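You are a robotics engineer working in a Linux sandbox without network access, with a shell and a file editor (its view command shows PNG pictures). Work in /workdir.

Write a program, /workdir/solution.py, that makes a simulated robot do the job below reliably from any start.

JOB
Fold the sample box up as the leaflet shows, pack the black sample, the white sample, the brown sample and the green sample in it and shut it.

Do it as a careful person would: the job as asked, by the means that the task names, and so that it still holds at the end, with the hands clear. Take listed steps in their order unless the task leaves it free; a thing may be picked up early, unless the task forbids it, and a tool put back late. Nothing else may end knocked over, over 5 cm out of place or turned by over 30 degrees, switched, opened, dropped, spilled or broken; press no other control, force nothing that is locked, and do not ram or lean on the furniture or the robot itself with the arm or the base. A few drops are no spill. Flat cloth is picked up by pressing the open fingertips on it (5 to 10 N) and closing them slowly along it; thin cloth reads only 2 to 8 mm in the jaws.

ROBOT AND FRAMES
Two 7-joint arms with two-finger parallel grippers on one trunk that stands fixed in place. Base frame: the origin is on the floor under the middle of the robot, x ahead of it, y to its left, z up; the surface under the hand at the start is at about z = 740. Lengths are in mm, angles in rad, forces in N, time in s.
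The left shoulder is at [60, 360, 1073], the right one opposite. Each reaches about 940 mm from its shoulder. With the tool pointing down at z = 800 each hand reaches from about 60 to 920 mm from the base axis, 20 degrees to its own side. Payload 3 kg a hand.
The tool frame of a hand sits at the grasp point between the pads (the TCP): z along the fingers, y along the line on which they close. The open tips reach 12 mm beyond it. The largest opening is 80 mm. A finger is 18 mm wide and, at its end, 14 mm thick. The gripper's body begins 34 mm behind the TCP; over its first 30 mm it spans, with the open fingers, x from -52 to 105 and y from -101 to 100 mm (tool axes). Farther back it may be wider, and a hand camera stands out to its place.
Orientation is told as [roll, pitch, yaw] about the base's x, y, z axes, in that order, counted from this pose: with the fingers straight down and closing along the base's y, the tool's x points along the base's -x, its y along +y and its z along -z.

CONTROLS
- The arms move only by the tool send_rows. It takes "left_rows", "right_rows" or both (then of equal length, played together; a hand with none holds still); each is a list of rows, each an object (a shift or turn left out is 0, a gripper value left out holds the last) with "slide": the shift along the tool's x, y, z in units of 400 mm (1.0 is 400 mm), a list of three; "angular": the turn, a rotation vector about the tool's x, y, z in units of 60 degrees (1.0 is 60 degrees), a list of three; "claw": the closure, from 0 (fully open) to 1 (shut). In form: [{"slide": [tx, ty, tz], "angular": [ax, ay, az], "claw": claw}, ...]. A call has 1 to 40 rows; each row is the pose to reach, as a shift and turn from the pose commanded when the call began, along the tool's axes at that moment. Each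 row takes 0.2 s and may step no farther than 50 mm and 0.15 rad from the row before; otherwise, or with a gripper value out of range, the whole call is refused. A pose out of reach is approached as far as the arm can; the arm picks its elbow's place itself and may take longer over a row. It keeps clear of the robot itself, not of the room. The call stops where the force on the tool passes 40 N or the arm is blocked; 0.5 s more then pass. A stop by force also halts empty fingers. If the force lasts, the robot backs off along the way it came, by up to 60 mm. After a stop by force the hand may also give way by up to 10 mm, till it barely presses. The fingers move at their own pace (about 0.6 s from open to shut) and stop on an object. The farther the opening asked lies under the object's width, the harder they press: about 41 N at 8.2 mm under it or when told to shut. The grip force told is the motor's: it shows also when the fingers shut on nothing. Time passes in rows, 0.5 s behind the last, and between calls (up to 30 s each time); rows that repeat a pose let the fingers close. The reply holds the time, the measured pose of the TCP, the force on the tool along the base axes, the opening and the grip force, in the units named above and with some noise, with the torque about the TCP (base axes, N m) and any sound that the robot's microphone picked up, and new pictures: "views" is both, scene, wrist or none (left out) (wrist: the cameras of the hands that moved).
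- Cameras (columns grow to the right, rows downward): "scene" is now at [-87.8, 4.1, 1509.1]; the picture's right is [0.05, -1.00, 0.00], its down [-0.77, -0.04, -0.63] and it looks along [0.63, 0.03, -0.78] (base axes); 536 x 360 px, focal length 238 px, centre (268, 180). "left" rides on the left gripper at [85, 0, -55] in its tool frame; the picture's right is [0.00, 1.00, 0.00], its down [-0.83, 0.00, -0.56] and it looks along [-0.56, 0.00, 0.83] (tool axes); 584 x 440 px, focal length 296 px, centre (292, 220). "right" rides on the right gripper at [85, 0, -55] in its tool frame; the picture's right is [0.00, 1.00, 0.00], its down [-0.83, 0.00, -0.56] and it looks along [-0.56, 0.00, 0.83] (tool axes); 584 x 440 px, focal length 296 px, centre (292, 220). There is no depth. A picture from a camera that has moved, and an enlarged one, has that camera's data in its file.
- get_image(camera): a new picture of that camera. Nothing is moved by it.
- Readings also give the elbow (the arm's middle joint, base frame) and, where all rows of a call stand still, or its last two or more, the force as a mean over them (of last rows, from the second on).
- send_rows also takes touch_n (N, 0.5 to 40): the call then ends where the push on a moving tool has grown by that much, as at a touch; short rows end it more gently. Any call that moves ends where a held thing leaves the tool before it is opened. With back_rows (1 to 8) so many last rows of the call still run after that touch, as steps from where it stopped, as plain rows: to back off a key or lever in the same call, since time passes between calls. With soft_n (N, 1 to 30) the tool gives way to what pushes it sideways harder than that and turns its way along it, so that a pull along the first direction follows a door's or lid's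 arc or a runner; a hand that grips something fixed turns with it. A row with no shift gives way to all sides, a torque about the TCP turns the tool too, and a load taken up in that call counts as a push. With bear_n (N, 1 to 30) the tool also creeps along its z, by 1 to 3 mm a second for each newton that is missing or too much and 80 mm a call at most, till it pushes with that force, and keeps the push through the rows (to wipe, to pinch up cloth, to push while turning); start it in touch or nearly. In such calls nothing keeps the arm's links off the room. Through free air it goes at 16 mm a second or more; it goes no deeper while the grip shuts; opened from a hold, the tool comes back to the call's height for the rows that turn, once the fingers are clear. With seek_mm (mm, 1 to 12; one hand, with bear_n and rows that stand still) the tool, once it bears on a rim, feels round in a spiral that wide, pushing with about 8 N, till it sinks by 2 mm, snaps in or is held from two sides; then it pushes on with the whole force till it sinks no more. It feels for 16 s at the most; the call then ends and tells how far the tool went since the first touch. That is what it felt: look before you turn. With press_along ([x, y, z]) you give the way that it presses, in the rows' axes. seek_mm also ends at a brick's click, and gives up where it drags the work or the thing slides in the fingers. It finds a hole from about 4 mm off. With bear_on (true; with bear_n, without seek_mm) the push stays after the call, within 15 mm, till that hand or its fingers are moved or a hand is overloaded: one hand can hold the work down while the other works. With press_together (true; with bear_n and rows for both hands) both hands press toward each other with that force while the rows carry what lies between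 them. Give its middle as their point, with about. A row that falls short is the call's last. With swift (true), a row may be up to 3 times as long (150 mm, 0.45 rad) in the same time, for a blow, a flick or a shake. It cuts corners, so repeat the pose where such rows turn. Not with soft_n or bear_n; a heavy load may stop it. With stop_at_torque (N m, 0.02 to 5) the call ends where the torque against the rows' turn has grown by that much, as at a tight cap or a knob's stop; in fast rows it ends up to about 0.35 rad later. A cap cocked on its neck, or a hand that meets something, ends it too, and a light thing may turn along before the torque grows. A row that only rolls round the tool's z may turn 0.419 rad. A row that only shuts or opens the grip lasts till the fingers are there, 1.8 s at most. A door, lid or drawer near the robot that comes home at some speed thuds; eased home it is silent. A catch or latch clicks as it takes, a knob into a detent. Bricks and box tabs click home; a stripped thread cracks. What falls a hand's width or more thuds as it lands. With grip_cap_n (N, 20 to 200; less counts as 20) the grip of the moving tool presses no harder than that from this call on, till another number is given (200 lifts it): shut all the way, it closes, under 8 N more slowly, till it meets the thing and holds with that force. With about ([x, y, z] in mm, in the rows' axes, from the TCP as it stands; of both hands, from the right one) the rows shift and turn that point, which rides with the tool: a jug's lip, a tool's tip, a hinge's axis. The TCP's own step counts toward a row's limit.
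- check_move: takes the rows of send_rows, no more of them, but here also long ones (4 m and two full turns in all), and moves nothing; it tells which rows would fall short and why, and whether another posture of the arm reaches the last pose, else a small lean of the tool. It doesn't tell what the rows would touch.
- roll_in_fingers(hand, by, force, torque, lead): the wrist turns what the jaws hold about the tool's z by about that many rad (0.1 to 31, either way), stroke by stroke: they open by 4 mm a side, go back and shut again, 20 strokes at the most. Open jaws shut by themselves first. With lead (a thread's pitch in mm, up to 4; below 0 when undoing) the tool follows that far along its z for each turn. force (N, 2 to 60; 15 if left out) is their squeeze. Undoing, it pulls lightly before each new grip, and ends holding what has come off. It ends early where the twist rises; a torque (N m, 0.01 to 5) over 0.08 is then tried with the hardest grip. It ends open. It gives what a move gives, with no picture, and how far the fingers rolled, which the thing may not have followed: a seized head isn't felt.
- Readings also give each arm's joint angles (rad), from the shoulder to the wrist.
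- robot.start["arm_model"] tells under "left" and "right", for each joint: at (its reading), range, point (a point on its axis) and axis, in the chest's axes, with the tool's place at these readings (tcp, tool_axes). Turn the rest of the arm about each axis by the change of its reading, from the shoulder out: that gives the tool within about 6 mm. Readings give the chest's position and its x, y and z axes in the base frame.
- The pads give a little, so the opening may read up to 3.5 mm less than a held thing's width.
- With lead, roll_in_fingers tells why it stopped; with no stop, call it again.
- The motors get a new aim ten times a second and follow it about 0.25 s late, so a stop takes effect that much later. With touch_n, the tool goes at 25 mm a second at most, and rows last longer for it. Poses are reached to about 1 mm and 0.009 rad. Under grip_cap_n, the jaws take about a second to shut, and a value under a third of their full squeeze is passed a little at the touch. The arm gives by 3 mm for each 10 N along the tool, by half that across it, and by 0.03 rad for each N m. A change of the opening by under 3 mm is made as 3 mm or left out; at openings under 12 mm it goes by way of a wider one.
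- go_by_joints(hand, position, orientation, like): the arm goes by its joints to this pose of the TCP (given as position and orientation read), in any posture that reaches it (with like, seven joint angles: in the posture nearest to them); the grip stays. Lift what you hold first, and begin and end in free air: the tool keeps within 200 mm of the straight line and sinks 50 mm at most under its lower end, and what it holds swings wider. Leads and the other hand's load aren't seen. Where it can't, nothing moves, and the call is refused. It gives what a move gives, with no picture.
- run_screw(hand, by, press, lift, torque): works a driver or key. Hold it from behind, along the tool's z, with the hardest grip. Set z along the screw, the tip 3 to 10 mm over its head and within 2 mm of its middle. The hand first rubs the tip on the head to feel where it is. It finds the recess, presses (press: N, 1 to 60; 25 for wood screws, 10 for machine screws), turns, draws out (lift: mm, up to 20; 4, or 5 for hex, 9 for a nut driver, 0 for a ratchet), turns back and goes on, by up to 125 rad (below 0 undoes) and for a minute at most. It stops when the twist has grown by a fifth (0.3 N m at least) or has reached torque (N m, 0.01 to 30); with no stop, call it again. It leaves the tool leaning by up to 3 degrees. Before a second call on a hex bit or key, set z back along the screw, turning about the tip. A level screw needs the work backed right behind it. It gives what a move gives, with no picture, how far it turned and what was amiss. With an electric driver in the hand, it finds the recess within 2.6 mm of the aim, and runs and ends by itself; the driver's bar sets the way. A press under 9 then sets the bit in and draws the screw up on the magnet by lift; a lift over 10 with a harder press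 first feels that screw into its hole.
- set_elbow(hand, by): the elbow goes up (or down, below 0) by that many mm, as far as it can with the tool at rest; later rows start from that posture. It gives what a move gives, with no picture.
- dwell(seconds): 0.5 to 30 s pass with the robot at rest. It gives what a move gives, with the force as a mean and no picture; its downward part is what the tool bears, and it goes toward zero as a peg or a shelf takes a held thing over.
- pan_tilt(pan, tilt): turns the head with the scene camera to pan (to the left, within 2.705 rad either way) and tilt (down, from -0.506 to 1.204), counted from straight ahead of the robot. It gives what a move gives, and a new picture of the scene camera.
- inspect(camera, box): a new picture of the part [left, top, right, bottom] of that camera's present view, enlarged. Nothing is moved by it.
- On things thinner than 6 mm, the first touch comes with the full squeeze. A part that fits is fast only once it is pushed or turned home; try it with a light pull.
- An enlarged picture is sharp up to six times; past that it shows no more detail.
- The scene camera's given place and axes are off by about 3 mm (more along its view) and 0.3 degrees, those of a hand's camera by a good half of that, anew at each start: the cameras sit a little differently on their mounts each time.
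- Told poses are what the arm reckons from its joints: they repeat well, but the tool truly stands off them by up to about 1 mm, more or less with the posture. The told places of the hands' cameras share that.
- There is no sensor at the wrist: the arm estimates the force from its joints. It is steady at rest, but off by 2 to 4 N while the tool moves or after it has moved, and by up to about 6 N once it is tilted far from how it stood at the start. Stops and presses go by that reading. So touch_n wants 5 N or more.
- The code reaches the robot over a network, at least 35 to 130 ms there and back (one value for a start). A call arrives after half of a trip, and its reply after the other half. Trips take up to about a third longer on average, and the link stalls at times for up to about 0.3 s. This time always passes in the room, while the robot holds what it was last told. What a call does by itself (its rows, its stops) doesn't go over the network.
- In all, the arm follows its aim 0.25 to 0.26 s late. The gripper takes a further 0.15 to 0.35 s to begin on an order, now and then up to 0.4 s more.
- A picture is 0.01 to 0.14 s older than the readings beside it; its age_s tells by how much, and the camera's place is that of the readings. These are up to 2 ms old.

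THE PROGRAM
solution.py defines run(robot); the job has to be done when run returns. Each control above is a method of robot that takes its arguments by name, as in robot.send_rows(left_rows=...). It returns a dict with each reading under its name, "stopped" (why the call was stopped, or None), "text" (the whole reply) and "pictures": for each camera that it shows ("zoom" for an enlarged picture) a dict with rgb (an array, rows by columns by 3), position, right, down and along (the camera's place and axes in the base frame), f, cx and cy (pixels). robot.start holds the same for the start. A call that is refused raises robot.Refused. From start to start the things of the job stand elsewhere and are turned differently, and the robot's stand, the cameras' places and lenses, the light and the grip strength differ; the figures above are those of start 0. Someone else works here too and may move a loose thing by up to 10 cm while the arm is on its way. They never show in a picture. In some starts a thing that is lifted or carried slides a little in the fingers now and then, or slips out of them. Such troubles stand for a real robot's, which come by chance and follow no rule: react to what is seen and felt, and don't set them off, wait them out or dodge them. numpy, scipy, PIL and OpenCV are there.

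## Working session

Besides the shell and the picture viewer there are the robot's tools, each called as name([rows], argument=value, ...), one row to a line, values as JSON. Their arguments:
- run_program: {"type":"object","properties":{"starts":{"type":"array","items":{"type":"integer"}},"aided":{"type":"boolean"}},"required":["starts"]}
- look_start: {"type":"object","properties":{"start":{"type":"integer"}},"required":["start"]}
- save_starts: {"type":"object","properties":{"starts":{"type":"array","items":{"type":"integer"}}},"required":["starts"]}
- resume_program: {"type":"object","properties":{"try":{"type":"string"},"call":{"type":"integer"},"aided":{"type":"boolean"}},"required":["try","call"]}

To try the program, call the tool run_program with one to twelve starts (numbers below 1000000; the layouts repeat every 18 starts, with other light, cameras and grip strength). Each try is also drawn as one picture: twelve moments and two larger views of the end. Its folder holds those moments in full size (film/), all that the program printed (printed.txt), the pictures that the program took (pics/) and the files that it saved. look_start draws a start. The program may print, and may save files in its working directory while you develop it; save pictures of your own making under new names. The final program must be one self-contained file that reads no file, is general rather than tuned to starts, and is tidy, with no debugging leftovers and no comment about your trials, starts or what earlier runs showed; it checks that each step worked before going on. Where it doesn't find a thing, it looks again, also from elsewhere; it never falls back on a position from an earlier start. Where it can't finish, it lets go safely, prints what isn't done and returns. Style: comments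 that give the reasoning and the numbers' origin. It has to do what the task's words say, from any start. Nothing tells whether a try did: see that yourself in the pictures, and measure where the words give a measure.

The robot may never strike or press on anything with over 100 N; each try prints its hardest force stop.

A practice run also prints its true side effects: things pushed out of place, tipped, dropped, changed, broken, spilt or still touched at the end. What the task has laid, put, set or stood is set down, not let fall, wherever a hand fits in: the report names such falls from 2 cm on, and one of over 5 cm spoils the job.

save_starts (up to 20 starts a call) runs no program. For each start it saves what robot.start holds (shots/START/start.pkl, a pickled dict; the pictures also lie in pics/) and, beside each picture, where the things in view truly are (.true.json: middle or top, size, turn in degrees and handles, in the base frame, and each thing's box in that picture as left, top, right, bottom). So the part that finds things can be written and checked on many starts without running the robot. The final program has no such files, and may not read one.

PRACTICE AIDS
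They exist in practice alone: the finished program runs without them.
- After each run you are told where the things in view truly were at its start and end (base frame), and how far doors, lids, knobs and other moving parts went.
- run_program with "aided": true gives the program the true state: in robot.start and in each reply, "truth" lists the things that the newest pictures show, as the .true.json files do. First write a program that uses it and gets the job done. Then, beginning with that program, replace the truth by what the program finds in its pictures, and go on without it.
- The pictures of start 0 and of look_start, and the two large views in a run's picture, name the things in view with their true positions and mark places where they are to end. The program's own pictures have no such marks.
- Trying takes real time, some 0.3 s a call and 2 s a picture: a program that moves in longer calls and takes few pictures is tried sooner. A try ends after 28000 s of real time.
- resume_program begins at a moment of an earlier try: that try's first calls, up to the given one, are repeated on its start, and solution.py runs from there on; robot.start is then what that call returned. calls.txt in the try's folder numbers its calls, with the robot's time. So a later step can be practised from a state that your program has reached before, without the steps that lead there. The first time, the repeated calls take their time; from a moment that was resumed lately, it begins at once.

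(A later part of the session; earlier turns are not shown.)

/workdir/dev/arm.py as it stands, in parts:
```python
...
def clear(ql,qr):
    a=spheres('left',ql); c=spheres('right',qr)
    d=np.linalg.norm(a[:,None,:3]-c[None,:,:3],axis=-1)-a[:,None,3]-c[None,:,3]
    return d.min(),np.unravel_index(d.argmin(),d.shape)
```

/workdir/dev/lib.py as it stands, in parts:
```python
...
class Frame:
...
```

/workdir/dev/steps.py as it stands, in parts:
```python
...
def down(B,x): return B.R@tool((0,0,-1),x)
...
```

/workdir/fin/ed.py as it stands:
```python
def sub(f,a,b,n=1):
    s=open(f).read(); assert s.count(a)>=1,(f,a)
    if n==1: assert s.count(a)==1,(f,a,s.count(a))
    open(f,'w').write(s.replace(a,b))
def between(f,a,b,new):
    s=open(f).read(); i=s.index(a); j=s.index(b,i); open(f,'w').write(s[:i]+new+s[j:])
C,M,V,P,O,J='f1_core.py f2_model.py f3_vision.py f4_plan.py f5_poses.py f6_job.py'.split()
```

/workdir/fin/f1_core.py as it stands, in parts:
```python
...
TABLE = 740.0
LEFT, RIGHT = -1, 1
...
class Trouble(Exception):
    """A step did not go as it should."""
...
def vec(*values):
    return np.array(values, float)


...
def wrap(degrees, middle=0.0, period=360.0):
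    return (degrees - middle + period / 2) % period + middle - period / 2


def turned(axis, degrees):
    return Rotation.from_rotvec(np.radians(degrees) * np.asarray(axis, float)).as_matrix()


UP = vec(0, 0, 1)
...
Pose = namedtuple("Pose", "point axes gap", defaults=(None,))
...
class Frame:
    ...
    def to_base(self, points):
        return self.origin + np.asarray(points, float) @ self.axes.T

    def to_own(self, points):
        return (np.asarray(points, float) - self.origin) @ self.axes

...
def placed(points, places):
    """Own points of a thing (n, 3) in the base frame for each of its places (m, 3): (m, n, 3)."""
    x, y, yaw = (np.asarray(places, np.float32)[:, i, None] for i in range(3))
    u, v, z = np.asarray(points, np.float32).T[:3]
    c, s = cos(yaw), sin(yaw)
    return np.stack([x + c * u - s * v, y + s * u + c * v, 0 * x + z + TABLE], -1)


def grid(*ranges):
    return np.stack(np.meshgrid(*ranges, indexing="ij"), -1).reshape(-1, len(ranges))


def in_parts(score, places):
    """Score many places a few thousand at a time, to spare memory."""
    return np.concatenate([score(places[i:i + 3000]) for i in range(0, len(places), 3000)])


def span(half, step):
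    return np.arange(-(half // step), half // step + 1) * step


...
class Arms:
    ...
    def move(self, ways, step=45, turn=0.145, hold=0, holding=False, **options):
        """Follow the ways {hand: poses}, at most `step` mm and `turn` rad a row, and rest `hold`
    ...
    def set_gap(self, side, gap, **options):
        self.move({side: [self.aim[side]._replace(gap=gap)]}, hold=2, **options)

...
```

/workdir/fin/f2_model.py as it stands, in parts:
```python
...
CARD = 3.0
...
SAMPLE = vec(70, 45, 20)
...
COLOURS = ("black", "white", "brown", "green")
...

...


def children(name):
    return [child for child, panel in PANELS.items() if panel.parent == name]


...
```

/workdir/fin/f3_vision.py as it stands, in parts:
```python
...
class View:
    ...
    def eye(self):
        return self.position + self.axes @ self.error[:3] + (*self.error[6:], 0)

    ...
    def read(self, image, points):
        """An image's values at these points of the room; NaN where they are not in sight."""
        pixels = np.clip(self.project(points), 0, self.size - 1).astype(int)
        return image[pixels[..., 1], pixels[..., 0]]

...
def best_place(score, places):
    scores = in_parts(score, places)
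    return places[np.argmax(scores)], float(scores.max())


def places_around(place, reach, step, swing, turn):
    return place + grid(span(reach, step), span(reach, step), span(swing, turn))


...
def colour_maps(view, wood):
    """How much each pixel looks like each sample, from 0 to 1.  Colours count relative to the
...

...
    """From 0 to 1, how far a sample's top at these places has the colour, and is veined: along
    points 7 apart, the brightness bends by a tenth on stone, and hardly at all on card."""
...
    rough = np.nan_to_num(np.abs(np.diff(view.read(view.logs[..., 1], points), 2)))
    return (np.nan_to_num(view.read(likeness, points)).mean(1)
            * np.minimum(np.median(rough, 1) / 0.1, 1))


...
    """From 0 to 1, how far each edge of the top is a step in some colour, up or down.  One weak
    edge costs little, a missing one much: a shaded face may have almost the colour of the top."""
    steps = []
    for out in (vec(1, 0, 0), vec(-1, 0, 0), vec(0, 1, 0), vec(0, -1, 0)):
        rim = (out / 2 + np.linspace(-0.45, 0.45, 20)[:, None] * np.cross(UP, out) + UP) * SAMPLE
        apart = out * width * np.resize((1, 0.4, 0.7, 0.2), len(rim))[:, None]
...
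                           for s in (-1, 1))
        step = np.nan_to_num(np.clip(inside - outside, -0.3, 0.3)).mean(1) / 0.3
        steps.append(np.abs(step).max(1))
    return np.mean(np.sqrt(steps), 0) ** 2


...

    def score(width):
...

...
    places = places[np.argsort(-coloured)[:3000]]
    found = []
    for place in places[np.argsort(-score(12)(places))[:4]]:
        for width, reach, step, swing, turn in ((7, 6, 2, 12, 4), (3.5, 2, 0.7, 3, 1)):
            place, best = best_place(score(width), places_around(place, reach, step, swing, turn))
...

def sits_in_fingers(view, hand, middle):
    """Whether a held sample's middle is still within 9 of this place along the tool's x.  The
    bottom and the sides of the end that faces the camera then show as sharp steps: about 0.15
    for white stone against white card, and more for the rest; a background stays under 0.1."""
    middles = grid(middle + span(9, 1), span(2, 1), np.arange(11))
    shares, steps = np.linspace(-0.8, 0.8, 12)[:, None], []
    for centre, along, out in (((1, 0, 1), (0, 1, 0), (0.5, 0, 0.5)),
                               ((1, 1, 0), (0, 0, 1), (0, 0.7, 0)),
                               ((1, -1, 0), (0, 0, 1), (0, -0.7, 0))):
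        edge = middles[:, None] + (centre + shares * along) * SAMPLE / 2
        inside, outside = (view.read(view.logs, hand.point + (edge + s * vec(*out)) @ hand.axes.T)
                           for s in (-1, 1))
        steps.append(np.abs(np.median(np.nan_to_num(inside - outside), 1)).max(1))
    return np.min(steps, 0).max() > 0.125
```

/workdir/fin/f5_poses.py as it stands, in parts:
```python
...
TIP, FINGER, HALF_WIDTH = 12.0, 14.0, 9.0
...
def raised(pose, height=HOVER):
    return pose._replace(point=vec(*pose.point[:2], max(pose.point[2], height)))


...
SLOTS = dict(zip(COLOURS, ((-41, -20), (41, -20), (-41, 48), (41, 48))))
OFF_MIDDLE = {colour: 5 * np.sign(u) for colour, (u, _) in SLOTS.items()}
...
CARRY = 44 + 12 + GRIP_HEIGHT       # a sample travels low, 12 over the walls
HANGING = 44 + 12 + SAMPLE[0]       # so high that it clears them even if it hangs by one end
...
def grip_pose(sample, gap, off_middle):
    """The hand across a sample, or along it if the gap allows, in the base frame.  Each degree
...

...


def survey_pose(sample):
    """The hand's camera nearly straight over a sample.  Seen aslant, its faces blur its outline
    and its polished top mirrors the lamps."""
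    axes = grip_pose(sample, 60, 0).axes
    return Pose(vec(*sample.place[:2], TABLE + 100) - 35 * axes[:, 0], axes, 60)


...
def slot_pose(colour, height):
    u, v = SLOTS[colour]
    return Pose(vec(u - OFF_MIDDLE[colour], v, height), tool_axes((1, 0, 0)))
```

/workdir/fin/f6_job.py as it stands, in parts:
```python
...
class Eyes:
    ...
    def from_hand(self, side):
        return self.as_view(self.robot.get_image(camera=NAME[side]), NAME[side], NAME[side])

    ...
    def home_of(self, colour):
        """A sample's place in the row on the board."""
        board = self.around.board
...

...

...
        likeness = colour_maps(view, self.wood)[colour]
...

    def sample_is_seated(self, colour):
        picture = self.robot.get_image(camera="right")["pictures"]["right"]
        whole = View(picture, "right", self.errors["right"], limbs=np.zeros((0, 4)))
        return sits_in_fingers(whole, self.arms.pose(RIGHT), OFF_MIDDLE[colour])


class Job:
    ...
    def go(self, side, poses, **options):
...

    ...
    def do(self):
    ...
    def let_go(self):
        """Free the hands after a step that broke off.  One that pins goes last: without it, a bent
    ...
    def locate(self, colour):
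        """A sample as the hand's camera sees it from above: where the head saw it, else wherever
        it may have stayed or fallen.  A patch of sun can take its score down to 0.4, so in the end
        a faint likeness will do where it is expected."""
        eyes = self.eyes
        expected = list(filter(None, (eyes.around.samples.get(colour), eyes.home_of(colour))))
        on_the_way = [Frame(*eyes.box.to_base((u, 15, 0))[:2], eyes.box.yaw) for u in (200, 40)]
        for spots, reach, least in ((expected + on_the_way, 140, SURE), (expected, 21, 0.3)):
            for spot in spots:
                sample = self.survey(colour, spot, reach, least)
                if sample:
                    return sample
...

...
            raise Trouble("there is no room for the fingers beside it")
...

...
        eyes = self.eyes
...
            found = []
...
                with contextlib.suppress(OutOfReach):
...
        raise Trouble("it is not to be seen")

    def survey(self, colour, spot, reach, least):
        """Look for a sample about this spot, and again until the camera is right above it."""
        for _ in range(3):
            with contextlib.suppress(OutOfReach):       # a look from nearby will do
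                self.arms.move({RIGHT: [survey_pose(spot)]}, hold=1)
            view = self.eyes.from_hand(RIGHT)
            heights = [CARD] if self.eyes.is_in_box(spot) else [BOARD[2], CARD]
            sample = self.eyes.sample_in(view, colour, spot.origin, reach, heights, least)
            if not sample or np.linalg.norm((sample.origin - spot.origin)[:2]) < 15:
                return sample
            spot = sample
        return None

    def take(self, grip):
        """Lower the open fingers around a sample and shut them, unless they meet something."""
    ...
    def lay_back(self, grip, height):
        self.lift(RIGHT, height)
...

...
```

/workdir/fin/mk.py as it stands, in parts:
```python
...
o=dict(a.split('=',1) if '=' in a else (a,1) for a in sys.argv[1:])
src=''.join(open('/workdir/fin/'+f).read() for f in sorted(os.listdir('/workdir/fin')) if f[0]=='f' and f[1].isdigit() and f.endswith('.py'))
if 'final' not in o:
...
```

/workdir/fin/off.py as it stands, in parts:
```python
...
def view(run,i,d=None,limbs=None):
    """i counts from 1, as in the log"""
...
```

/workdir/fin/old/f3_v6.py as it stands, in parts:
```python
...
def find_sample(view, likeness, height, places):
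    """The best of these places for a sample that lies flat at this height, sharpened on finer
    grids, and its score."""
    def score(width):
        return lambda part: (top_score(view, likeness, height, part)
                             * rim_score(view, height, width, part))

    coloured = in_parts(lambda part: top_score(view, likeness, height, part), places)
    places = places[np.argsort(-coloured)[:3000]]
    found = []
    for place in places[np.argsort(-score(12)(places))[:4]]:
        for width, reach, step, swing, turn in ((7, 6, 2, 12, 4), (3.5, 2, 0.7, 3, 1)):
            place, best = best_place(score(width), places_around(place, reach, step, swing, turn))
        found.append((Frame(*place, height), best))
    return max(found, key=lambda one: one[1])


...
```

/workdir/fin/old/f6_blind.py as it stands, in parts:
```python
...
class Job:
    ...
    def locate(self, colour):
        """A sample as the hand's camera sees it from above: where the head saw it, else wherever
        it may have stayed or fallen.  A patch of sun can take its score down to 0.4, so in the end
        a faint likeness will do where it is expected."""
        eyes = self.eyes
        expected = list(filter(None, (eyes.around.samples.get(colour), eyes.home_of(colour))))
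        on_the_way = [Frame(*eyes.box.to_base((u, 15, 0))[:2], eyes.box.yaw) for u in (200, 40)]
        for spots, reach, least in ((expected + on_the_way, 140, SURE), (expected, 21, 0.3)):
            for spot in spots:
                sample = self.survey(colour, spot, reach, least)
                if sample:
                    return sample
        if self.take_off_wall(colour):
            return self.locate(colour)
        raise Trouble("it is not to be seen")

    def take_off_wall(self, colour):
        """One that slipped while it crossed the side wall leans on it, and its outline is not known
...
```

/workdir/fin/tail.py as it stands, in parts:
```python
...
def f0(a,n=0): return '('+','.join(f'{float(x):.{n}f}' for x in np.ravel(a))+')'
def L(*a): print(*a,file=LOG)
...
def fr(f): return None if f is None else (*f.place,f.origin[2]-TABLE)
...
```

```bash
cd /workdir/fin; cp f6_job.py old/f6_blind.py; cp f3_vision.py old/f3_v6.py; cp f2_model.py old/f2_v6.py; cp f5_poses.py old/f5_v6h.py
sed -n 38,52p f2_model.py; sed -n 57,65p f3_vision.py
python3 - <<'E'
import sys; sys.path.insert(0,'/workdir/fin')
from ed import *
sub(M,'def children(name):','''def tipped(points, height, tilt):
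    """Own points of a sample that rests at this height, with its x end raised by this angle."""
    foot = vec(-SAMPLE[0] / 2, 0, 0)
    return foot + height * UP + (points - foot) @ turned((0, 1, 0), tilt)


def children(name):''')
between(V,'def top_score','def sits_in_fingers','''def top_score(view, likeness, lie, places):
    """From 0 to 1, how far a sample's top at these places has the colour, and is veined: along
    points 7 apart, the brightness bends by a tenth on stone, and hardly at all on card."""
    top = grid(span(15, 7.5), span(28, 7), [SAMPLE[2]])[:, (1, 0, 2)]
    points = placed(tipped(top, *lie), places)
    rough = np.nan_to_num(np.abs(np.diff(view.read(view.logs[..., 1], points), 2)))
    return (np.nan_to_num(view.read(likeness, points)).mean(1)
            * np.minimum(np.median(rough, 1) / 0.1, 1))


def rim_score(view, lie, width, places):
    """From 0 to 1, how far each edge of the top is a step in some colour, up or down.  One weak
    edge costs little, a missing one much: a shaded face may have almost the colour of the top."""
    steps = []
    for out in (vec(1, 0, 0), vec(-1, 0, 0), vec(0, 1, 0), vec(0, -1, 0)):
        rim = (out / 2 + np.linspace(-0.45, 0.45, 20)[:, None] * np.cross(UP, out) + UP) * SAMPLE
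        apart = out * width * np.resize((1, 0.4, 0.7, 0.2), len(rim))[:, None]
        inside, outside = (view.read(view.logs, placed(tipped(rim + s * apart, *lie), places))
                           for s in (-1, 1))
        step = np.nan_to_num(np.clip(inside - outside, -0.3, 0.3)).mean(1) / 0.3
        steps.append(np.abs(step).max(1))
    return np.mean(np.sqrt(steps), 0) ** 2


def find_sample(view, likeness, height, places, tilt=0):
    """The best of these places for a sample that rests at this height and tilt, sharpened on finer
    grids, and its score.  A top that is seen almost edge on tells nothing."""
    lie = height, tilt

    def score(width):
        return lambda part: top_score(view, likeness, lie, part) * rim_score(view, lie, width, part)

    middle, above = placed(tipped(grid([0], [0], SAMPLE[2] + vec(0, 1)), *lie), places).swapaxes(0, 1)
    sight = view.eye() - middle
    places = places[((above - middle) * sight).sum(1) > 0.3 * np.linalg.norm(sight, axis=1)]
    coloured = in_parts(lambda part: top_score(view, likeness, lie, part), places)
    places = places[np.argsort(-coloured)[:3000]]
    found = []
    for place in places[np.argsort(-score(12)(places))[:4]]:
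        for width, reach, step, swing, turn in ((7, 6, 2, 12, 4), (3.5, 2, 0.7, 3, 1)):
            place, best = best_place(score(width), places_around(place, reach, step, swing, turn))
        found.append((Frame(*place, height), best))
    return max(found, key=lambda one: one[1])


''')
sub(O,'def survey_pose(sample):','''def end_grip_pose(sample, tilt):
    """The hand across the raised end of a tipped sample, with its fingertips over the walls."""
    x, y, z = sample.to_base(tipped(vec(SAMPLE[0] / 2 - HALF_WIDTH, 0, SAMPLE[2] / 2), 0, tilt))
    return raised(grip_pose(Frame(x, y, sample.yaw), 70, 0), max(z, TABLE + 46.5 + TIP))


def survey_pose(sample):''')
sub(J,'''    def sample_is_seated(self, colour):''','''    def tipped_samples_in(self, view, colour, spot):
        """For each tilt, the likeliest sample about this spot and its score."""
        likeness = colour_maps(view, self.wood)[colour]
        places = places_around(spot.place, 63, 7, 180, 15)
        return [(tilt, *find_sample(view, likeness, spot.origin[2] - TABLE, places, tilt))
                for tilt in range(30, 91, 10)]

    def sample_is_seated(self, colour):''')
between(J,'''        if self.take_off_wall(colour):''','''    def survey(self''','''        self.lay_flat(colour)
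        raise Trouble("it had tipped up")

    def lay_flat(self, colour):
        """One that slipped while it crossed the side wall may lean on it or stand on end.  It is
        taken by its raised end and set on the board at 60 degrees or less, where it tips flat."""
        tilt, sample = self.locate_tipped(colour)
        grip = end_grip_pose(sample, tilt)
        if not self.take(grip):
            raise Trouble("there is no room for the fingers beside it")
        home = grip_pose(self.eyes.home_of(colour), 60, 0)
        flatter = turned(sample.axes[:, 1] @ grip.axes, max(tilt - 60, 0))
        self.lay_back(home._replace(axes=home.axes @ flatter), HANGING)

    def locate_tipped(self, colour):
        """Its top faces one way or the other, so the hand looks from both sides."""
        eyes = self.eyes
        crossing = Frame(*eyes.box.to_base((101, SLOTS[colour][1], 0))[:2], eyes.box.yaw, CARD)
        for spot in (crossing, eyes.home_of(colour)):
            found = []
            for aside in (-75, 75):
                pose = survey_pose(Frame(*spot.to_base((aside, 0, 0))[:2], 0))
                with contextlib.suppress(OutOfReach):
                    self.arms.move({RIGHT: [raised(pose, TABLE + HANGING)]}, hold=1)
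                found += eyes.tipped_samples_in(eyes.from_hand(RIGHT), colour, spot)
            tilt, sample, score = max(found, key=lambda one: one[2])
            if score > 0.3:
                return tilt, sample
        raise Trouble("it is not to be seen")

''')
E
cat > xs/drop2.py <<'E'
def CUSTOM(job,P):
    E=job.eyes
    if not STATE and ALLSTATES:
        pass
    b=E.box.place
    key=min(DROPS,key=lambda k:np.hypot(k[0]-b[0],k[1]-b[1]))
    drops={c:list(d) for c,d in zip(COLOURS,DROPS[key])}
    carry=job.carry_sample; ts=E.tipped_samples_in; n=[0]
    def tr(): return ' '.join(f0(np.r_[E.box.to_own(q['centre']),wrap(q['yaw']-E.box.yaw,0,180)]) for q in P.samples if abs(q['centre'][2]-TABLE-22)>1 and abs(q['centre'][2]-TABLE-13)>1)
    def ts2(view,colour,spot):
        t=time.process_time(); r=ts(view,colour,spot); n[0]+=1
        L(' TIPPED #%d p%d'%(P.n,P.np),colour,' '.join('%d:%.2f'%(a,s) for a,f,s in r),'best',*[f0(np.r_[E.box.to_own(f.to_base(tipped(vec(0,0,10),0,a))),wrap(f.yaw-E.box.yaw)]) for a,f,s in [max(r,key=lambda q:q[2])]],'true',tr(),'cpu %.1f'%(time.process_time()-t))
        d=dict(view.__dict__); d['logs']=d['logs'].astype(np.float16); d.pop('blue'); d.pop('paleness')
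        pickle.dump(dict(view=d,colour=colour,spot=fr(spot),box=fr(E.box),wood=E.wood,truth=P.samples),open('tip_%03d.pkl'%P.np,'wb'))
        return r
    E.tipped_samples_in=ts2
    class Test(Exception): pass
    def carry2(colour,way):
        if drops[colour] and abs(E.box.to_own(way[-1].point)[0])<60:
            u,yaw=drops[colour].pop(0)
            over=slot_pose(colour,CARRY)
            job.go(RIGHT,[Pose(vec(u-OFF_MIDDLE[colour],over.point[1],CARRY),turned(UP,yaw)@over.axes)],step=30,holding=True)
            job.arms.set_gap(RIGHT,52)
            L('DROPPED #%d'%P.n,colour,u,yaw)
            raise Test()
        return carry(colour,way)
    job.carry_sample=carry2
    while True:
        try: return job.do()
        except Test: job.let_go(); job.retaken.clear()
ALLSTATES=None
DROPS={(479,182):([(78,0),(120,0)],[(88,0),(110,0)],[(85,0),(125,0)],[(72,0),(108,0)]),
       (568,156):([(118,0),(84,10)],[(80,0),(130,-10)],[(76,0),(128,0)],[(90,0),(115,0)]),
       (528,37):([(92,0),(105,0)],[(110,0),(98,0)],[(72,0),(114,8)],[(96,0),(122,0)])}
E
python3 - <<'E'
s=open('/workdir/fin/xs/drop2.py').read().replace("    if not STATE and ALLSTATES:\n        pass\n","").replace("ALLSTATES=None\n","")
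open('/workdir/fin/xs/drop2.py','w').write(s)
E
./mk.py final; python3 lint.py; awk 'length>100{print FILENAME": "FNR}' f?_*.py; ./mk.py extra=xs/drop2.py
```

```text
         [(97.3, 130), (111, 137), (119, 146), (132.5, 168.5), (132.5, 256), (97.3, 270)]))})

# The leaflet is an A3 page that leans back over a flat foot; the samples lie in a row on a board.
LEAFLET = vec(420, 193, 265)
LEAFLET_LEAN = 27.0
BOARD = vec(100, 310, 12)
SAMPLE = vec(70, 45, 20)
SAMPLE_PITCH = 78.0
COLOURS = ("black", "white", "brown", "green")


def place_on_board(colour):
    return vec(0, (COLOURS.index(colour) - 1.5) * SAMPLE_PITCH, 0)


def best_place(score, places):
    scores = in_parts(score, places)
    return places[np.argmax(scores)], float(scores.max())


def places_around(place, reach, step, swing, turn):
    return place + grid(span(reach, step), span(reach, step), span(swing, turn))


2126 lines
unused run
undefined set()
f3_vision.py: 330
2303 lines
```

```bash
cd /workdir/fin; python3 - <<'E'
import sys; sys.path.insert(0,'/workdir/fin')
from ed import *
between(V,'    middle, above = placed(','    coloured = in_parts','')
sub(V,'''grids, and its score.  A top that is seen almost edge on tells nothing."""''','''grids, and its score."""''')
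sub(V,'''and hardly at all on card."""
    top =''','''and hardly at all on card.  A top
    that is seen almost edge on, or from below, tells nothing."""
    top =''')
sub(V,'''    return (np.nan_to_num(view.read(likeness, points)).mean(1)
            * np.minimum(np.median(rough, 1) / 0.1, 1))''','''    middle, above = placed(tipped(np.outer(SAMPLE[2] + vec(0, 1), UP), *lie), places).swapaxes(0, 1)
    sight = view.eye() - middle
    facing = ((above - middle) * sight).sum(1) > 0.3 * np.linalg.norm(sight, axis=1)
    return (np.nan_to_num(view.read(likeness, points)).mean(1)
            * np.minimum(np.median(rough, 1) / 0.1, 1) * facing)''')
E
./mk.py final; python3 lint.py; awk 'length>100{print FILENAME": "FNR}' f?_*.py; ./mk.py extra=xs/drop2.py
```

```text
2127 lines
unused run
undefined set()
2304 lines
```

run_program(starts=[2,4,6], aided=true)

```text
start 2: the program ran to its end; ended at 902 s after 560 calls; force stops 3, the hardest at 86 N; side effects: none; picture: runs/122_start2/film.png
truly, at the start (base frame, mm): sample box middle [479.0, 182.0, 741.0], turned -101.0 degrees; sample middle [340.0, -150.0, 762.0], turned -81.0 degrees; sample box inside top [481.0, 181.0, 743.0], turned -101.0 degrees; sample middle [417.0, -143.0, 762.0], turned -88.0 degrees; sample middle [495.0, -135.0, 762.0], turned -86.0 degrees; sample middle [573.0, -128.0, 762.0], turned -79.0 degrees; sample box left back ear middle [604.0, 282.0, 741.0], turned to 0.0 degrees (shut 90.0, open 0.0); sample box left side middle [503.0, 302.0, 741.0], turned to 0.0 degrees (shut 90.0, open 0.0); sample box back wall middle [581.0, 161.0, 741.0], turned to -0.0 degrees (shut 90.0, open 0.0); sample box left lid wing middle [702.0, 253.0, 741.0], turned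 to 0.0 degrees (shut 90.0, open 0.0); sample box lid middle [677.0, 142.0, 741.0], turned to 0.0 degrees (shut 90.0, open 0.0); sample box left front ear middle [400.0, 323.0, 741.0], turned to -0.0 degrees (shut 90.0, open 0.0); sample box front wall middle [378.0, 202.0, 741.0], turned to -0.0 degrees (shut 90.0, open 0.0); sample box wall top middle [354.0, 207.0, 741.0], turned to -0.0 degrees (shut 90.0, open 0.0); sample box right back ear middle [556.0, 41.0, 741.0], turned to 0.0 degrees (shut 90.0, open 0.0); sample box lid flap middle [768.0, 124.0, 741.0], turned to 0.0 degrees (shut 90.0, open 0.0)
truly, at the end (base frame, mm): sample box middle [445.0, 19.0, 741.0], turned -82.0 degrees; sample middle [445.0, -109.0, 789.0], turned -85.0 degrees; sample box inside top [447.0, 19.0, 743.0], turned -82.0 degrees; sample middle [417.0, -143.0, 762.0], turned -88.0 degrees; sample middle [495.0, -136.0, 762.0], turned -86.0 degrees; sample middle [573.0, -128.0, 762.0], turned -79.0 degrees; box leaflet middle [755.0, 552.0, 873.0], turned -109.0 degrees; drop cloth middle [779.0, -389.0, 765.0], its own corners [[858.0, -486.0, 747.0], [811.0, -392.0, 741.0], [860.0, -312.0, 780.0], [696.0, -386.0, 743.0]], 16% lying open
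truly, parts that move: sample box left back ear turns from 90 (shut) to 0 (open) degrees: 0 at the start, -23.7 to 149.2 on the way, 86.7 at the end; sample box left side turns from 90 (shut) to 0 (open) degrees: 0 at the start, 0 to 144.5 on the way, 90.7 at the end; sample box back wall turns from 90 (shut) to 0 (open) degrees: -0 at the start, -0.9 to -0 on the way, 0 at the end; sample box left lid wing turns from 90 (shut) to 0 (open) degrees: 0 at the start, -0.1 to 99.5 on the way, 56.1 at the end; sample box lid turns from 90 (shut) to 0 (open) degrees: 0 at the start, 0 to 0.1 on the way, -0 at the end; sample box left front ear turns from 90 (shut) to 0 (open) degrees: -0 at the start, -23.8 to 149.9 on the way, 89.6 at the end; sample box front wall turns from 90 (shut) to 0 (open) degrees: -0 at the start, -0 to 90.7 on the way, 89.4 at the end; sample box wall top turns from 90 (shut) to 0 (open) degrees: -0 at the start, -0 to 98.7 on the way, 79.4 at the end
Trouble with the black sample: the fingers did not close on its sides
Trouble with the black sample: stopped in row 5 (right hand): the force on the tool passed its limit at 86 N (the readings are from after the stop); the commanded pose is now the measured one
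Trouble with the black sample: stopped in row 6 (right hand): the force on the tool passed its limit at 56 N (the readings are from after the stop); the commanded pose is now the measured one
Trouble with the black sample: stopped in row 17 (right hand): the force on the tool passed its limit at 40 N (the readings are from after the stop); the commanded pose is now the measured one
Trouble with the black sample: there is no room for the fingers beside it

start 4: the program crashed; ended at 380 s after 219 calls; force stops 0; side effects: none; picture: runs/122_start4/film.png
truly, at the start (base frame, mm): sample box middle [528.0, 37.0, 741.0], turned -85.0 degrees; sample middle [778.0, -335.0, 762.0], turned 60.0 degrees; sample box inside top [530.0, 37.0, 743.0], turned -85.0 degrees; sample middle [712.0, -292.0, 762.0], turned 53.0 degrees; sample middle [647.0, -250.0, 762.0], turned 55.0 degrees; sample middle [581.0, -207.0, 762.0], turned 62.0 degrees; sample box front wall middle [425.0, 27.0, 741.0], turned to -0.0 degrees (shut 90.0, open 0.0); sample box wall top middle [401.0, 24.0, 741.0], turned to -0.0 degrees (shut 90.0, open 0.0); sample box left side middle [516.0, 159.0, 741.0], turned to 0.0 degrees (shut 90.0, open 0.0); sample box left front ear middle [412.0, 149.0, 741.0], turned to -0.0 degrees (shut 90.0, open 0.0); sample box inner wall middle [376.0, 22.0, 741.0], turned to 0.0 degrees (shut 90.0, open 0.0); sample box back wall middle [631.0, 46.0, 741.0], turned to -0.0 degrees (shut 90.0, open 0.0); sample box right side middle [540.0, -86.0, 741.0], turned to 0.0 degrees (shut 90.0, open 0.0); sample box right front ear middle [435.0, -96.0, 741.0], turned to -0.0 degrees (shut 90.0, open 0.0); sample box left back ear middle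 [619.0, 169.0, 741.0], turned to 0.0 degrees (shut 90.0, open 0.0); sample board middle [679.0, -271.0, 746.0], turned 57.0 degrees
truly, at the end (base frame, mm): sample box middle [450.0, 49.0, 741.0], turned -109.0 degrees; sample middle [778.0, -335.0, 762.0], turned 60.0 degrees; sample box inside top [452.0, 48.0, 743.0], turned -109.0 degrees; sample middle [712.0, -292.0, 762.0], turned 53.0 degrees; sample middle [647.0, -250.0, 762.0], turned 55.0 degrees; sample middle [581.0, -207.0, 762.0], turned 62.0 degrees; sample box inner wall middle [306.0, 97.0, 742.0], turned to -0.0 degrees (shut 90.0, open 0.0); sample box wall top middle [329.0, 90.0, 742.0], turned to -0.0 degrees (shut 90.0, open 0.0); sample box front wall middle [352.0, 82.0, 742.0], turned to 0.0 degrees (shut 90.0, open 0.0); sample box left front ear middle [402.0, 146.0, 765.0], turned to 93.7 degrees (shut 90.0, open 0.0); sample box right front ear middle [352.0, 1.0, 765.0], turned to 89.5 degrees (shut 90.0, open 0.0); sample box left side middle [483.0, 147.0, 763.0], turned to 84.7 degrees (shut 90.0, open 0.0); sample box right side middle [417.0, -49.0, 763.0], turned to 85.4 degrees (shut 90.0, open 0.0); sample box left back ear middle [550.0, 99.0, 765.0], turned to 88.0 degrees (shut 90.0, open 0.0); sample box right back ear middle [500.0, -51.0, 765.0], turned to 88.4 degrees (shut 90.0, open 0.0); sample box back wall middle [548.0, 16.0, 741.0], turned to -0.0 degrees (shut 90.0, open 0.0)
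truly, parts that move: sample box front wall turns from 90 (shut) to 0 (open) degrees: -0 at the start, -0 to 0.1 on the way, 0 at the end; sample box wall top turns from 90 (shut) to 0 (open) degrees: -0 at the start, -0 to -0 on the way, -0 at the end; sample box left side turns from 90 (shut) to 0 (open) degrees: 0 at the start, 0 to 142.1 on the way, 84.7 at the end; sample box left front ear turns from 90 (shut) to 0 (open) degrees: -0 at the start, -17.4 to 157.7 on the way, 93.7 at the end; sample box inner wall turns from 90 (shut) to 0 (open) degrees: 0 at the start, 0 to 0 on the way, -0 at the end; sample box back wall turns from 90 (shut) to 0 (open) degrees: -0 at the start, -0.1 to -0 on the way, -0 at the end; sample box right side turns from 90 (shut) to 0 (open) degrees: 0 at the start, 0 to 143.5 on the way, 85.4 at the end; sample box right front ear turns from 90 (shut) to 0 (open) degrees: -0 at the start, -21.1 to 152.7 on the way, 89.5 at the end
le "solution.py", line 1291, in lift
    self.arms.move({side: [Pose(vec(*point[:2], TABLE + height), axes)]}, step=20)
    ~~~~~~~~~~~~~~^^^^^^^^^^^^^^^^^^^^^^^^^^^^^^^^^^^^^^^^^^^^^^^^^^^^^^^^^^^^^^^^
  File "solution.py", line 241, in move
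    raise OutOfReach("a hand cannot reach its place")
<run_path>.OutOfReach: a hand cannot reach its place

During handling of the above exception, another exception occurred:

Traceback (most recent call last):
  File "solution.py", line 1449, in do
    self.park()
    ~~~~~~~~~^^
  File "solution.py", line 1303, in park
    self.unwind(side)
    ~~~~~~~~~~~^^^^^^
  File "solution.py", line 1314, in unwind
    raise Trouble(f"the {NAME[side]} arm is stuck")
<run_path>.Trouble: the left arm is stuck

The above exception was the direct cause of the following exception:

Traceback (most recent call last):
  File "solution.py", line 2263, in run
    CUSTOM(job,P)
    ~~~~~~^^^^^^^
  File "solution.py", line 2300, in CUSTOM
    try: return job.do()
                ~~~~~~^^
  File "solution.py", line 1461, in do
    raise Trouble(f"the {name} failed five times") from trouble
<run_path>.Trouble: the front wall failed five times

During handling of the above exception, another exception occurred:

Traceback (most recent call last):
  File "solution.py", line 1296, in park
    self.withdraw(SIDES)
    ~~~~~~~~~~~~~^^^^^^^
  File "solution.py", line 1320, in withdraw
    self.lift(side)
    ~~~~~~~~~^^^^^^
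  File "solution.py", line 1291, in lift
    self.arms.move({side: [Pose(vec(*point[:2], TABLE + height), axes)]}, step=20)
    ~~~~~~~~~~~~~~^^^^^^^^^^^^^^^^^^^^^^^^^^^^^^^^^^^^^^^^^^^^^^^^^^^^^^^^^^^^^^^^
  File "solution.py", line 241, in move
    raise OutOfReach("a hand cannot reach its place")
<run_path>.OutOfReach: a hand cannot reach its place

During handling of the above exception, another exception occurred:

Traceback (most recent call last):
  File "solution.py", line 2266, in run
    L('PRINT stopped',e); job.let_go(); job.park()
                                        ~~~~~~~~^^
  File "solution.py", line 1303, in park
    self.unwind(side)
    ~~~~~~~~~~~^^^^^^
  File "solution.py", line 1314, in unwind
    raise Trouble(f"the {NAME[side]} arm is stuck")
<run_path>.Trouble: the left arm is stuck

start 6: the program ran to its end; ended at 1719 s after 990 calls; force stops 0; side effects: none; picture: runs/122_start6/film.png
truly, at the start (base frame, mm): sample box middle [568.0, 156.0, 741.0], turned -97.0 degrees; sample middle [471.0, -169.0, 762.0], turned -76.0 degrees; sample box inside top [570.0, 156.0, 743.0], turned -97.0 degrees; sample middle [548.0, -153.0, 762.0], turned -83.0 degrees; sample middle [624.0, -138.0, 762.0], turned -81.0 degrees; sample middle [701.0, -123.0, 762.0], turned -74.0 degrees; sample box left front ear middle [478.0, 291.0, 741.0], turned to -0.0 degrees (shut 90.0, open 0.0); sample box left side middle [583.0, 279.0, 741.0], turned to 0.0 degrees (shut 90.0, open 0.0); sample box front wall middle [466.0, 168.0, 741.0], turned to -0.0 degrees (shut 90.0, open 0.0); sample box wall top middle [441.0, 171.0, 741.0], turned to -0.0 degrees (shut 90.0, open 0.0); sample box inner wall middle [417.0, 174.0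, 741.0], turned to -0.0 degrees (shut 90.0, open 0.0); sample board middle [586.0, -146.0, 746.0], turned -79.0 degrees; sample box left back ear middle [684.0, 267.0, 741.0], turned to 0.0 degrees (shut 90.0, open 0.0); sample box back wall middle [671.0, 144.0, 741.0], turned to -0.0 degrees (shut 90.0, open 0.0); sample box right front ear middle [449.0, 47.0, 741.0], turned to -0.0 degrees (shut 90.0, open 0.0); sample box right side middle [554.0, 34.0, 741.0], turned to 0.0 degrees (shut 90.0, open 0.0)
truly, at the end (base frame, mm): sample box inside top [510.0, 54.0, 743.0], turned -90.0 degrees
truly, parts that move: sample box left front ear turns from 90 (shut) to 0 (open) degrees: -0 at the start, -21.6 to 141.9 on the way, 89.5 at the end; sample box left side turns from 90 (shut) to 0 (open) degrees: 0 at the start, 0 to 143.7 on the way, 89.9 at the end; sample box front wall turns from 90 (shut) to 0 (open) degrees: -0 at the start, -0 to 90.8 on the way, 89.4 at the end; sample box wall top turns from 90 (shut) to 0 (open) degrees: -0 at the start, -0 to 98.7 on the way, 81.3 at the end; sample box inner wall turns from 90 (shut) to 0 (open) degrees: -0 at the start, -0 to 109.5 on the way, 97.6 at the end; sample box left back ear turns from 90 (shut) to 0 (open) degrees: 0 at the start, -21.6 to 150.8 on the way, 90 at the end; sample box back wall turns from 90 (shut) to 0 (open) degrees: -0 at the start, -0.9 to 90.6 on the way, 90.6 at the end; sample box right front ear turns from 90 (shut) to 0 (open) degrees: -0 at the start, -17 to 150.7 on the way, 89.5 at the end
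Trouble with the black sample: the fingers did not close on its sides
Trouble with the black sample: it has slid in the fingers
Trouble with the black sample: the fingers did not close on its sides
Trouble with the white sample: it had tipped up
Trouble with the white sample: it had tipped up
Trouble with the brown sample: it had tipped up
Trouble with the brown sample: it had tipped up
Trouble with the green sample: it had tipped up
Trouble with the green sample: the fingers did not close on its sides
Trouble with the green sample: the fingers did not close on its sides
Trouble with the green sample: it had tipped up
Trouble with the green sample: it had tipped up
```

```bash
cd /workdir/runs/122_start4; grep -n "^STEP\|^DRAG\|^STRIKE\|^PRINT" log.txt | cut -c1-150; n=$(grep -n "^STEP" log.txt | tail -1 | cut -d: -f1); sed -n "$n,\$p" log.txt | cut -c1-260 | tail -42 | head -34; tail -22 joints.txt | head -14 | cut -c1-60
```

```text
18:STEP #26 t=45 left side ['left', 'right'] room 79 elbows (-23,532,1338) (-25,-535,1336)
46:STEP #58 t=102 right side ['right', 'left'] room 32 elbows (-36,555,1317) (-20,-528,1342)
75:STEP #91 t=160 right ears ['right', 'left'] room 59 elbows (-36,554,1318) (-24,-535,1336)
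107:DRAG #129 left (-104,10,32) (530,34,-85) -> (450,44,-109)
119:STEP #142 t=255 left ears ['left', 'right'] room 25 elbows (-26,535,1335) (-33,-550,1322)
146:STEP #173 t=323 front wall ['left', 'right'] room 18 elbows (-29,545,1327) (-25,-535,1335)
163:PRINT #191 Trouble with the front wall: a hand cannot reach its place
164:STRIKE #191 front wall ['left', 'right'] (450,48,-109)
173:PRINT #199 Trouble with the front wall: the left arm is stuck
179:PRINT #204 Trouble with the front wall: the left arm is stuck
185:PRINT #209 Trouble with the front wall: the left arm is stuck
191:PRINT #214 Trouble with the front wall: the left arm is stuck
192:PRINT stopped the front wall failed five times
  #185 344 send_ 6  L(-24.2,-216.3,11.0) F(-0,-0,0) w40.0 pin28  
  #186 345 send_ 1  L(-24.4,-215.1,11.1) F(2,-5,-2) w39.2 pin28  
  #187 346 send_ 1  L(-24.4,-214.3,11.1) F(1,-11,-4) w37.8 pin27  
  #188 347 send_ 3  L(-24.0,-213.2,11.7) F(-1,-20,-4) w36.0 pin27  
  #189 350 send_ 12 {'touch_n': 32} L(-24.5,-190.5,60.8) F(-1,0,1) w40.0 pin28  
  #190 352 send_ 10  L(-24.3,-221.9,17.7) F(-2,0,1) w40.0 pin28  
  #191 354 send_ 3  L(-24.1,-221.7,52.7) F(-2,1,0) w40.0 pin28  left hand out of reach, approached as far as the arm can: row 3 (row 3: the arm would meet the robot's body; short by 15.0 mm and 0.0 rad)
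PRINT #191 Trouble with the front wall: a hand cannot reach its place
STRIKE #191 front wall ['left', 'right'] (450,48,-109)
  #192 354 send_ 4  L(-23.9,-221.5,52.8) F(-2,1,0) w40.0 pin28  left hand out of reach, approached as far as the arm can: row 1 (row 1: the arm would meet the robot's body; short by 19.0 mm and 0.0 rad)
  #193 356 send_ 4  R(57.8,43.2,25.2) F(-1,1,-2) w0.0  
  #194 358 send_ 6  R(58.0,43.1,130.3) F(-1,1,-2) w0.0  
  #195 358 send_ 2  L(-24.2,-221.2,52.7) F(-2,1,0) w40.0  left hand out of reach, approached as far as the arm can: row 1 (row 1: the arm would meet the robot's body; short by 19.0 mm and 0.0 rad)
  #196 359 send_ 2  L(-24.1,-221.3,52.6) F(-2,1,0) w40.0  left hand out of reach, approached as far as the arm can: row 1 (row 1: the arm would meet the robot's body; short by 19.0 mm and 0.0 rad)
  #197 364 send_ 16  R(591.5,147.6,191.6) F(-1,-1,-1) w0.0  
  #198 364 send_ 2  L(-24.5,-221.4,52.5) F(-1,1,1) w40.0  left hand out of reach, approached as far as the arm can: row 1 (row 1: the arm would meet the robot's body; short by 19.0 mm and 0.0 rad)
  #199 365 send_ 12  L(-24.5,-221.4,52.4) F(-1,1,1) w40.0  left hand out of reach, approached as far as the arm can: row 1 (row 1: the arm would meet the robot's body; short by 19.0 mm and 0.0 rad)
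PRINT #199 Trouble with the front wall: the left arm is stuck
  #200 366 send_ 4  L(-24.5,-221.4,52.5) F(-1,1,1) w40.0  left hand out of reach, approached as far as the arm can: row 1 (row 1: the arm would meet the robot's body; short by 19.0 mm and 0.0 rad)
  #201 367 send_ 2  L(-24.5,-221.4,52.5) F(-1,1,1) w40.0  left hand out of reach, approached as far as the arm can: row 1 (row 1: the arm would meet the robot's body; short by 19.0 mm and 0.0 rad)
  #202 367 send_ 2  L(-24.5,-221.4,52.5) F(-1,1,1) w40.0  left hand out of reach, approached as far as the arm can: row 1 (row 1: the arm would meet the robot's body; short by 19.0 mm and 0.0 rad)
  #203 368 send_ 2  L(-24.5,-221.4,52.5) F(-1,1,1) w40.0  left hand out of reach, approached as far as the arm can: row 1 (row 1: the arm would meet the robot's body; short by 19.0 mm and 0.0 rad)
  #204 369 send_ 12  L(-24.5,-221.4,52.5) F(-1,1,1) w40.0  left hand out of reach, approached as far as the arm can: row 1 (row 1: the arm would meet the robot's body; short by 19.0 mm and 0.0 rad)
PRINT #204 Trouble with the front wall: the left arm is stuck
  #205 370 send_ 4  L(-24.5,-221.4,52.5) F(-1,1,1) w40.0  left hand out of reach, approached as far as the arm can: row 1 (row 1: the arm would meet the robot's body; short by 19.0 mm and 0.0 rad)
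  #206 370 send_ 2  L(-24.5,-221.4,52.4) F(-1,1,1) w40.0  left hand out of reach, approached as far as the arm can: row 1 (row 1: the arm would meet the robot's body; short by 19.0 mm and 0.0 rad)
  #207 371 send_ 2  L(-24.5,-221.4,52.5) F(-1,1,1) w40.0  left hand out of reach, approached as far as the arm can: row 1 (row 1: the arm would meet the robot's body; short by 19.0 mm and 0.0 rad)
  #208 372 send_ 2  L(-24.5,-221.4,52.4) F(-1,1,1) w40.0  left hand out of reach, approached as far as the arm can: row 1 (row 1: the arm would meet the robot's body; short by 19.0 mm and 0.0 rad)
  #209 373 send_ 12  L(-24.5,-221.4,52.4) F(-1,1,1) w40.0  left hand out of reach, approached as far as the arm can: row 1 (row 1: the arm would meet the robot's body; short by 19.0 mm and 0.0 rad)
PRINT #209 Trouble with the front wall: the left arm is stuck
  #210 374 send_ 4  L(-24.5,-221.4,52.4) F(-1,1,1) w40.0  left hand out of reach, approached as far as the arm can: row 1 (row 1: the arm would meet the robot's body; short by 19.0 mm and 0.0 rad)
  #211 374 send_ 2  L(-24.5,-221.4,52.5) F(-1,0,1) w40.0  left hand out of reach, approached as far as the arm can: row 1 (row 1: the arm would meet the robot's body; short by 19.0 mm and 0.0 rad)
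  #212 375 send_ 2  L(-24.5,-221.4,52.4) F(-1,1,1) w40.0  left hand out of reach, approached as far as the arm can: row 1 (row 1: the arm would meet the robot's body; short by 19.0 mm and 0.0 rad)
  #213 376 send_ 2  L(-24.5,-221.4,52.5) F(-1,1,1) w40.0  left hand out of reach, approached as far as the arm can: row 1 (row 1: the arm would meet the robot's body; short by 19.0 mm and 0.0 rad)
198 (0.002,0.134,0.607,2.971,-0.857,0.105,-0.438) (-2.443,0.
199 (0.002,0.134,0.607,2.971,-0.857,0.105,-0.438) (-2.443,0.
200 (0.002,0.134,0.607,2.971,-0.857,0.103,-0.438) (-2.443,0.
201 (0.002,0.134,0.607,2.971,-0.857,0.105,-0.438) (-2.443,0.
202 (0.002,0.134,0.607,2.971,-0.857,0.103,-0.438) (-2.443,0.
203 (0.002,0.134,0.607,2.971,-0.857,0.105,-0.438) (-2.443,0.
204 (0.002,0.134,0.607,2.971,-0.857,0.105,-0.438) (-2.443,0.
205 (0.002,0.134,0.607,2.971,-0.857,0.103,-0.438) (-2.443,0.
206 (0.002,0.134,0.607,2.971,-0.857,0.105,-0.438) (-2.443,0.
207 (0.002,0.134,0.607,2.971,-0.857,0.103,-0.438) (-2.443,0.
208 (0.002,0.134,0.607,2.971,-0.857,0.105,-0.438) (-2.443,0.
209 (0.002,0.134,0.607,2.971,-0.857,0.103,-0.438) (-2.443,0.
210 (0.002,0.134,0.607,2.971,-0.857,0.103,-0.438) (-2.443,0.
211 (0.002,0.134,0.607,2.971,-0.857,0.103,-0.438) (-2.443,0.
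```

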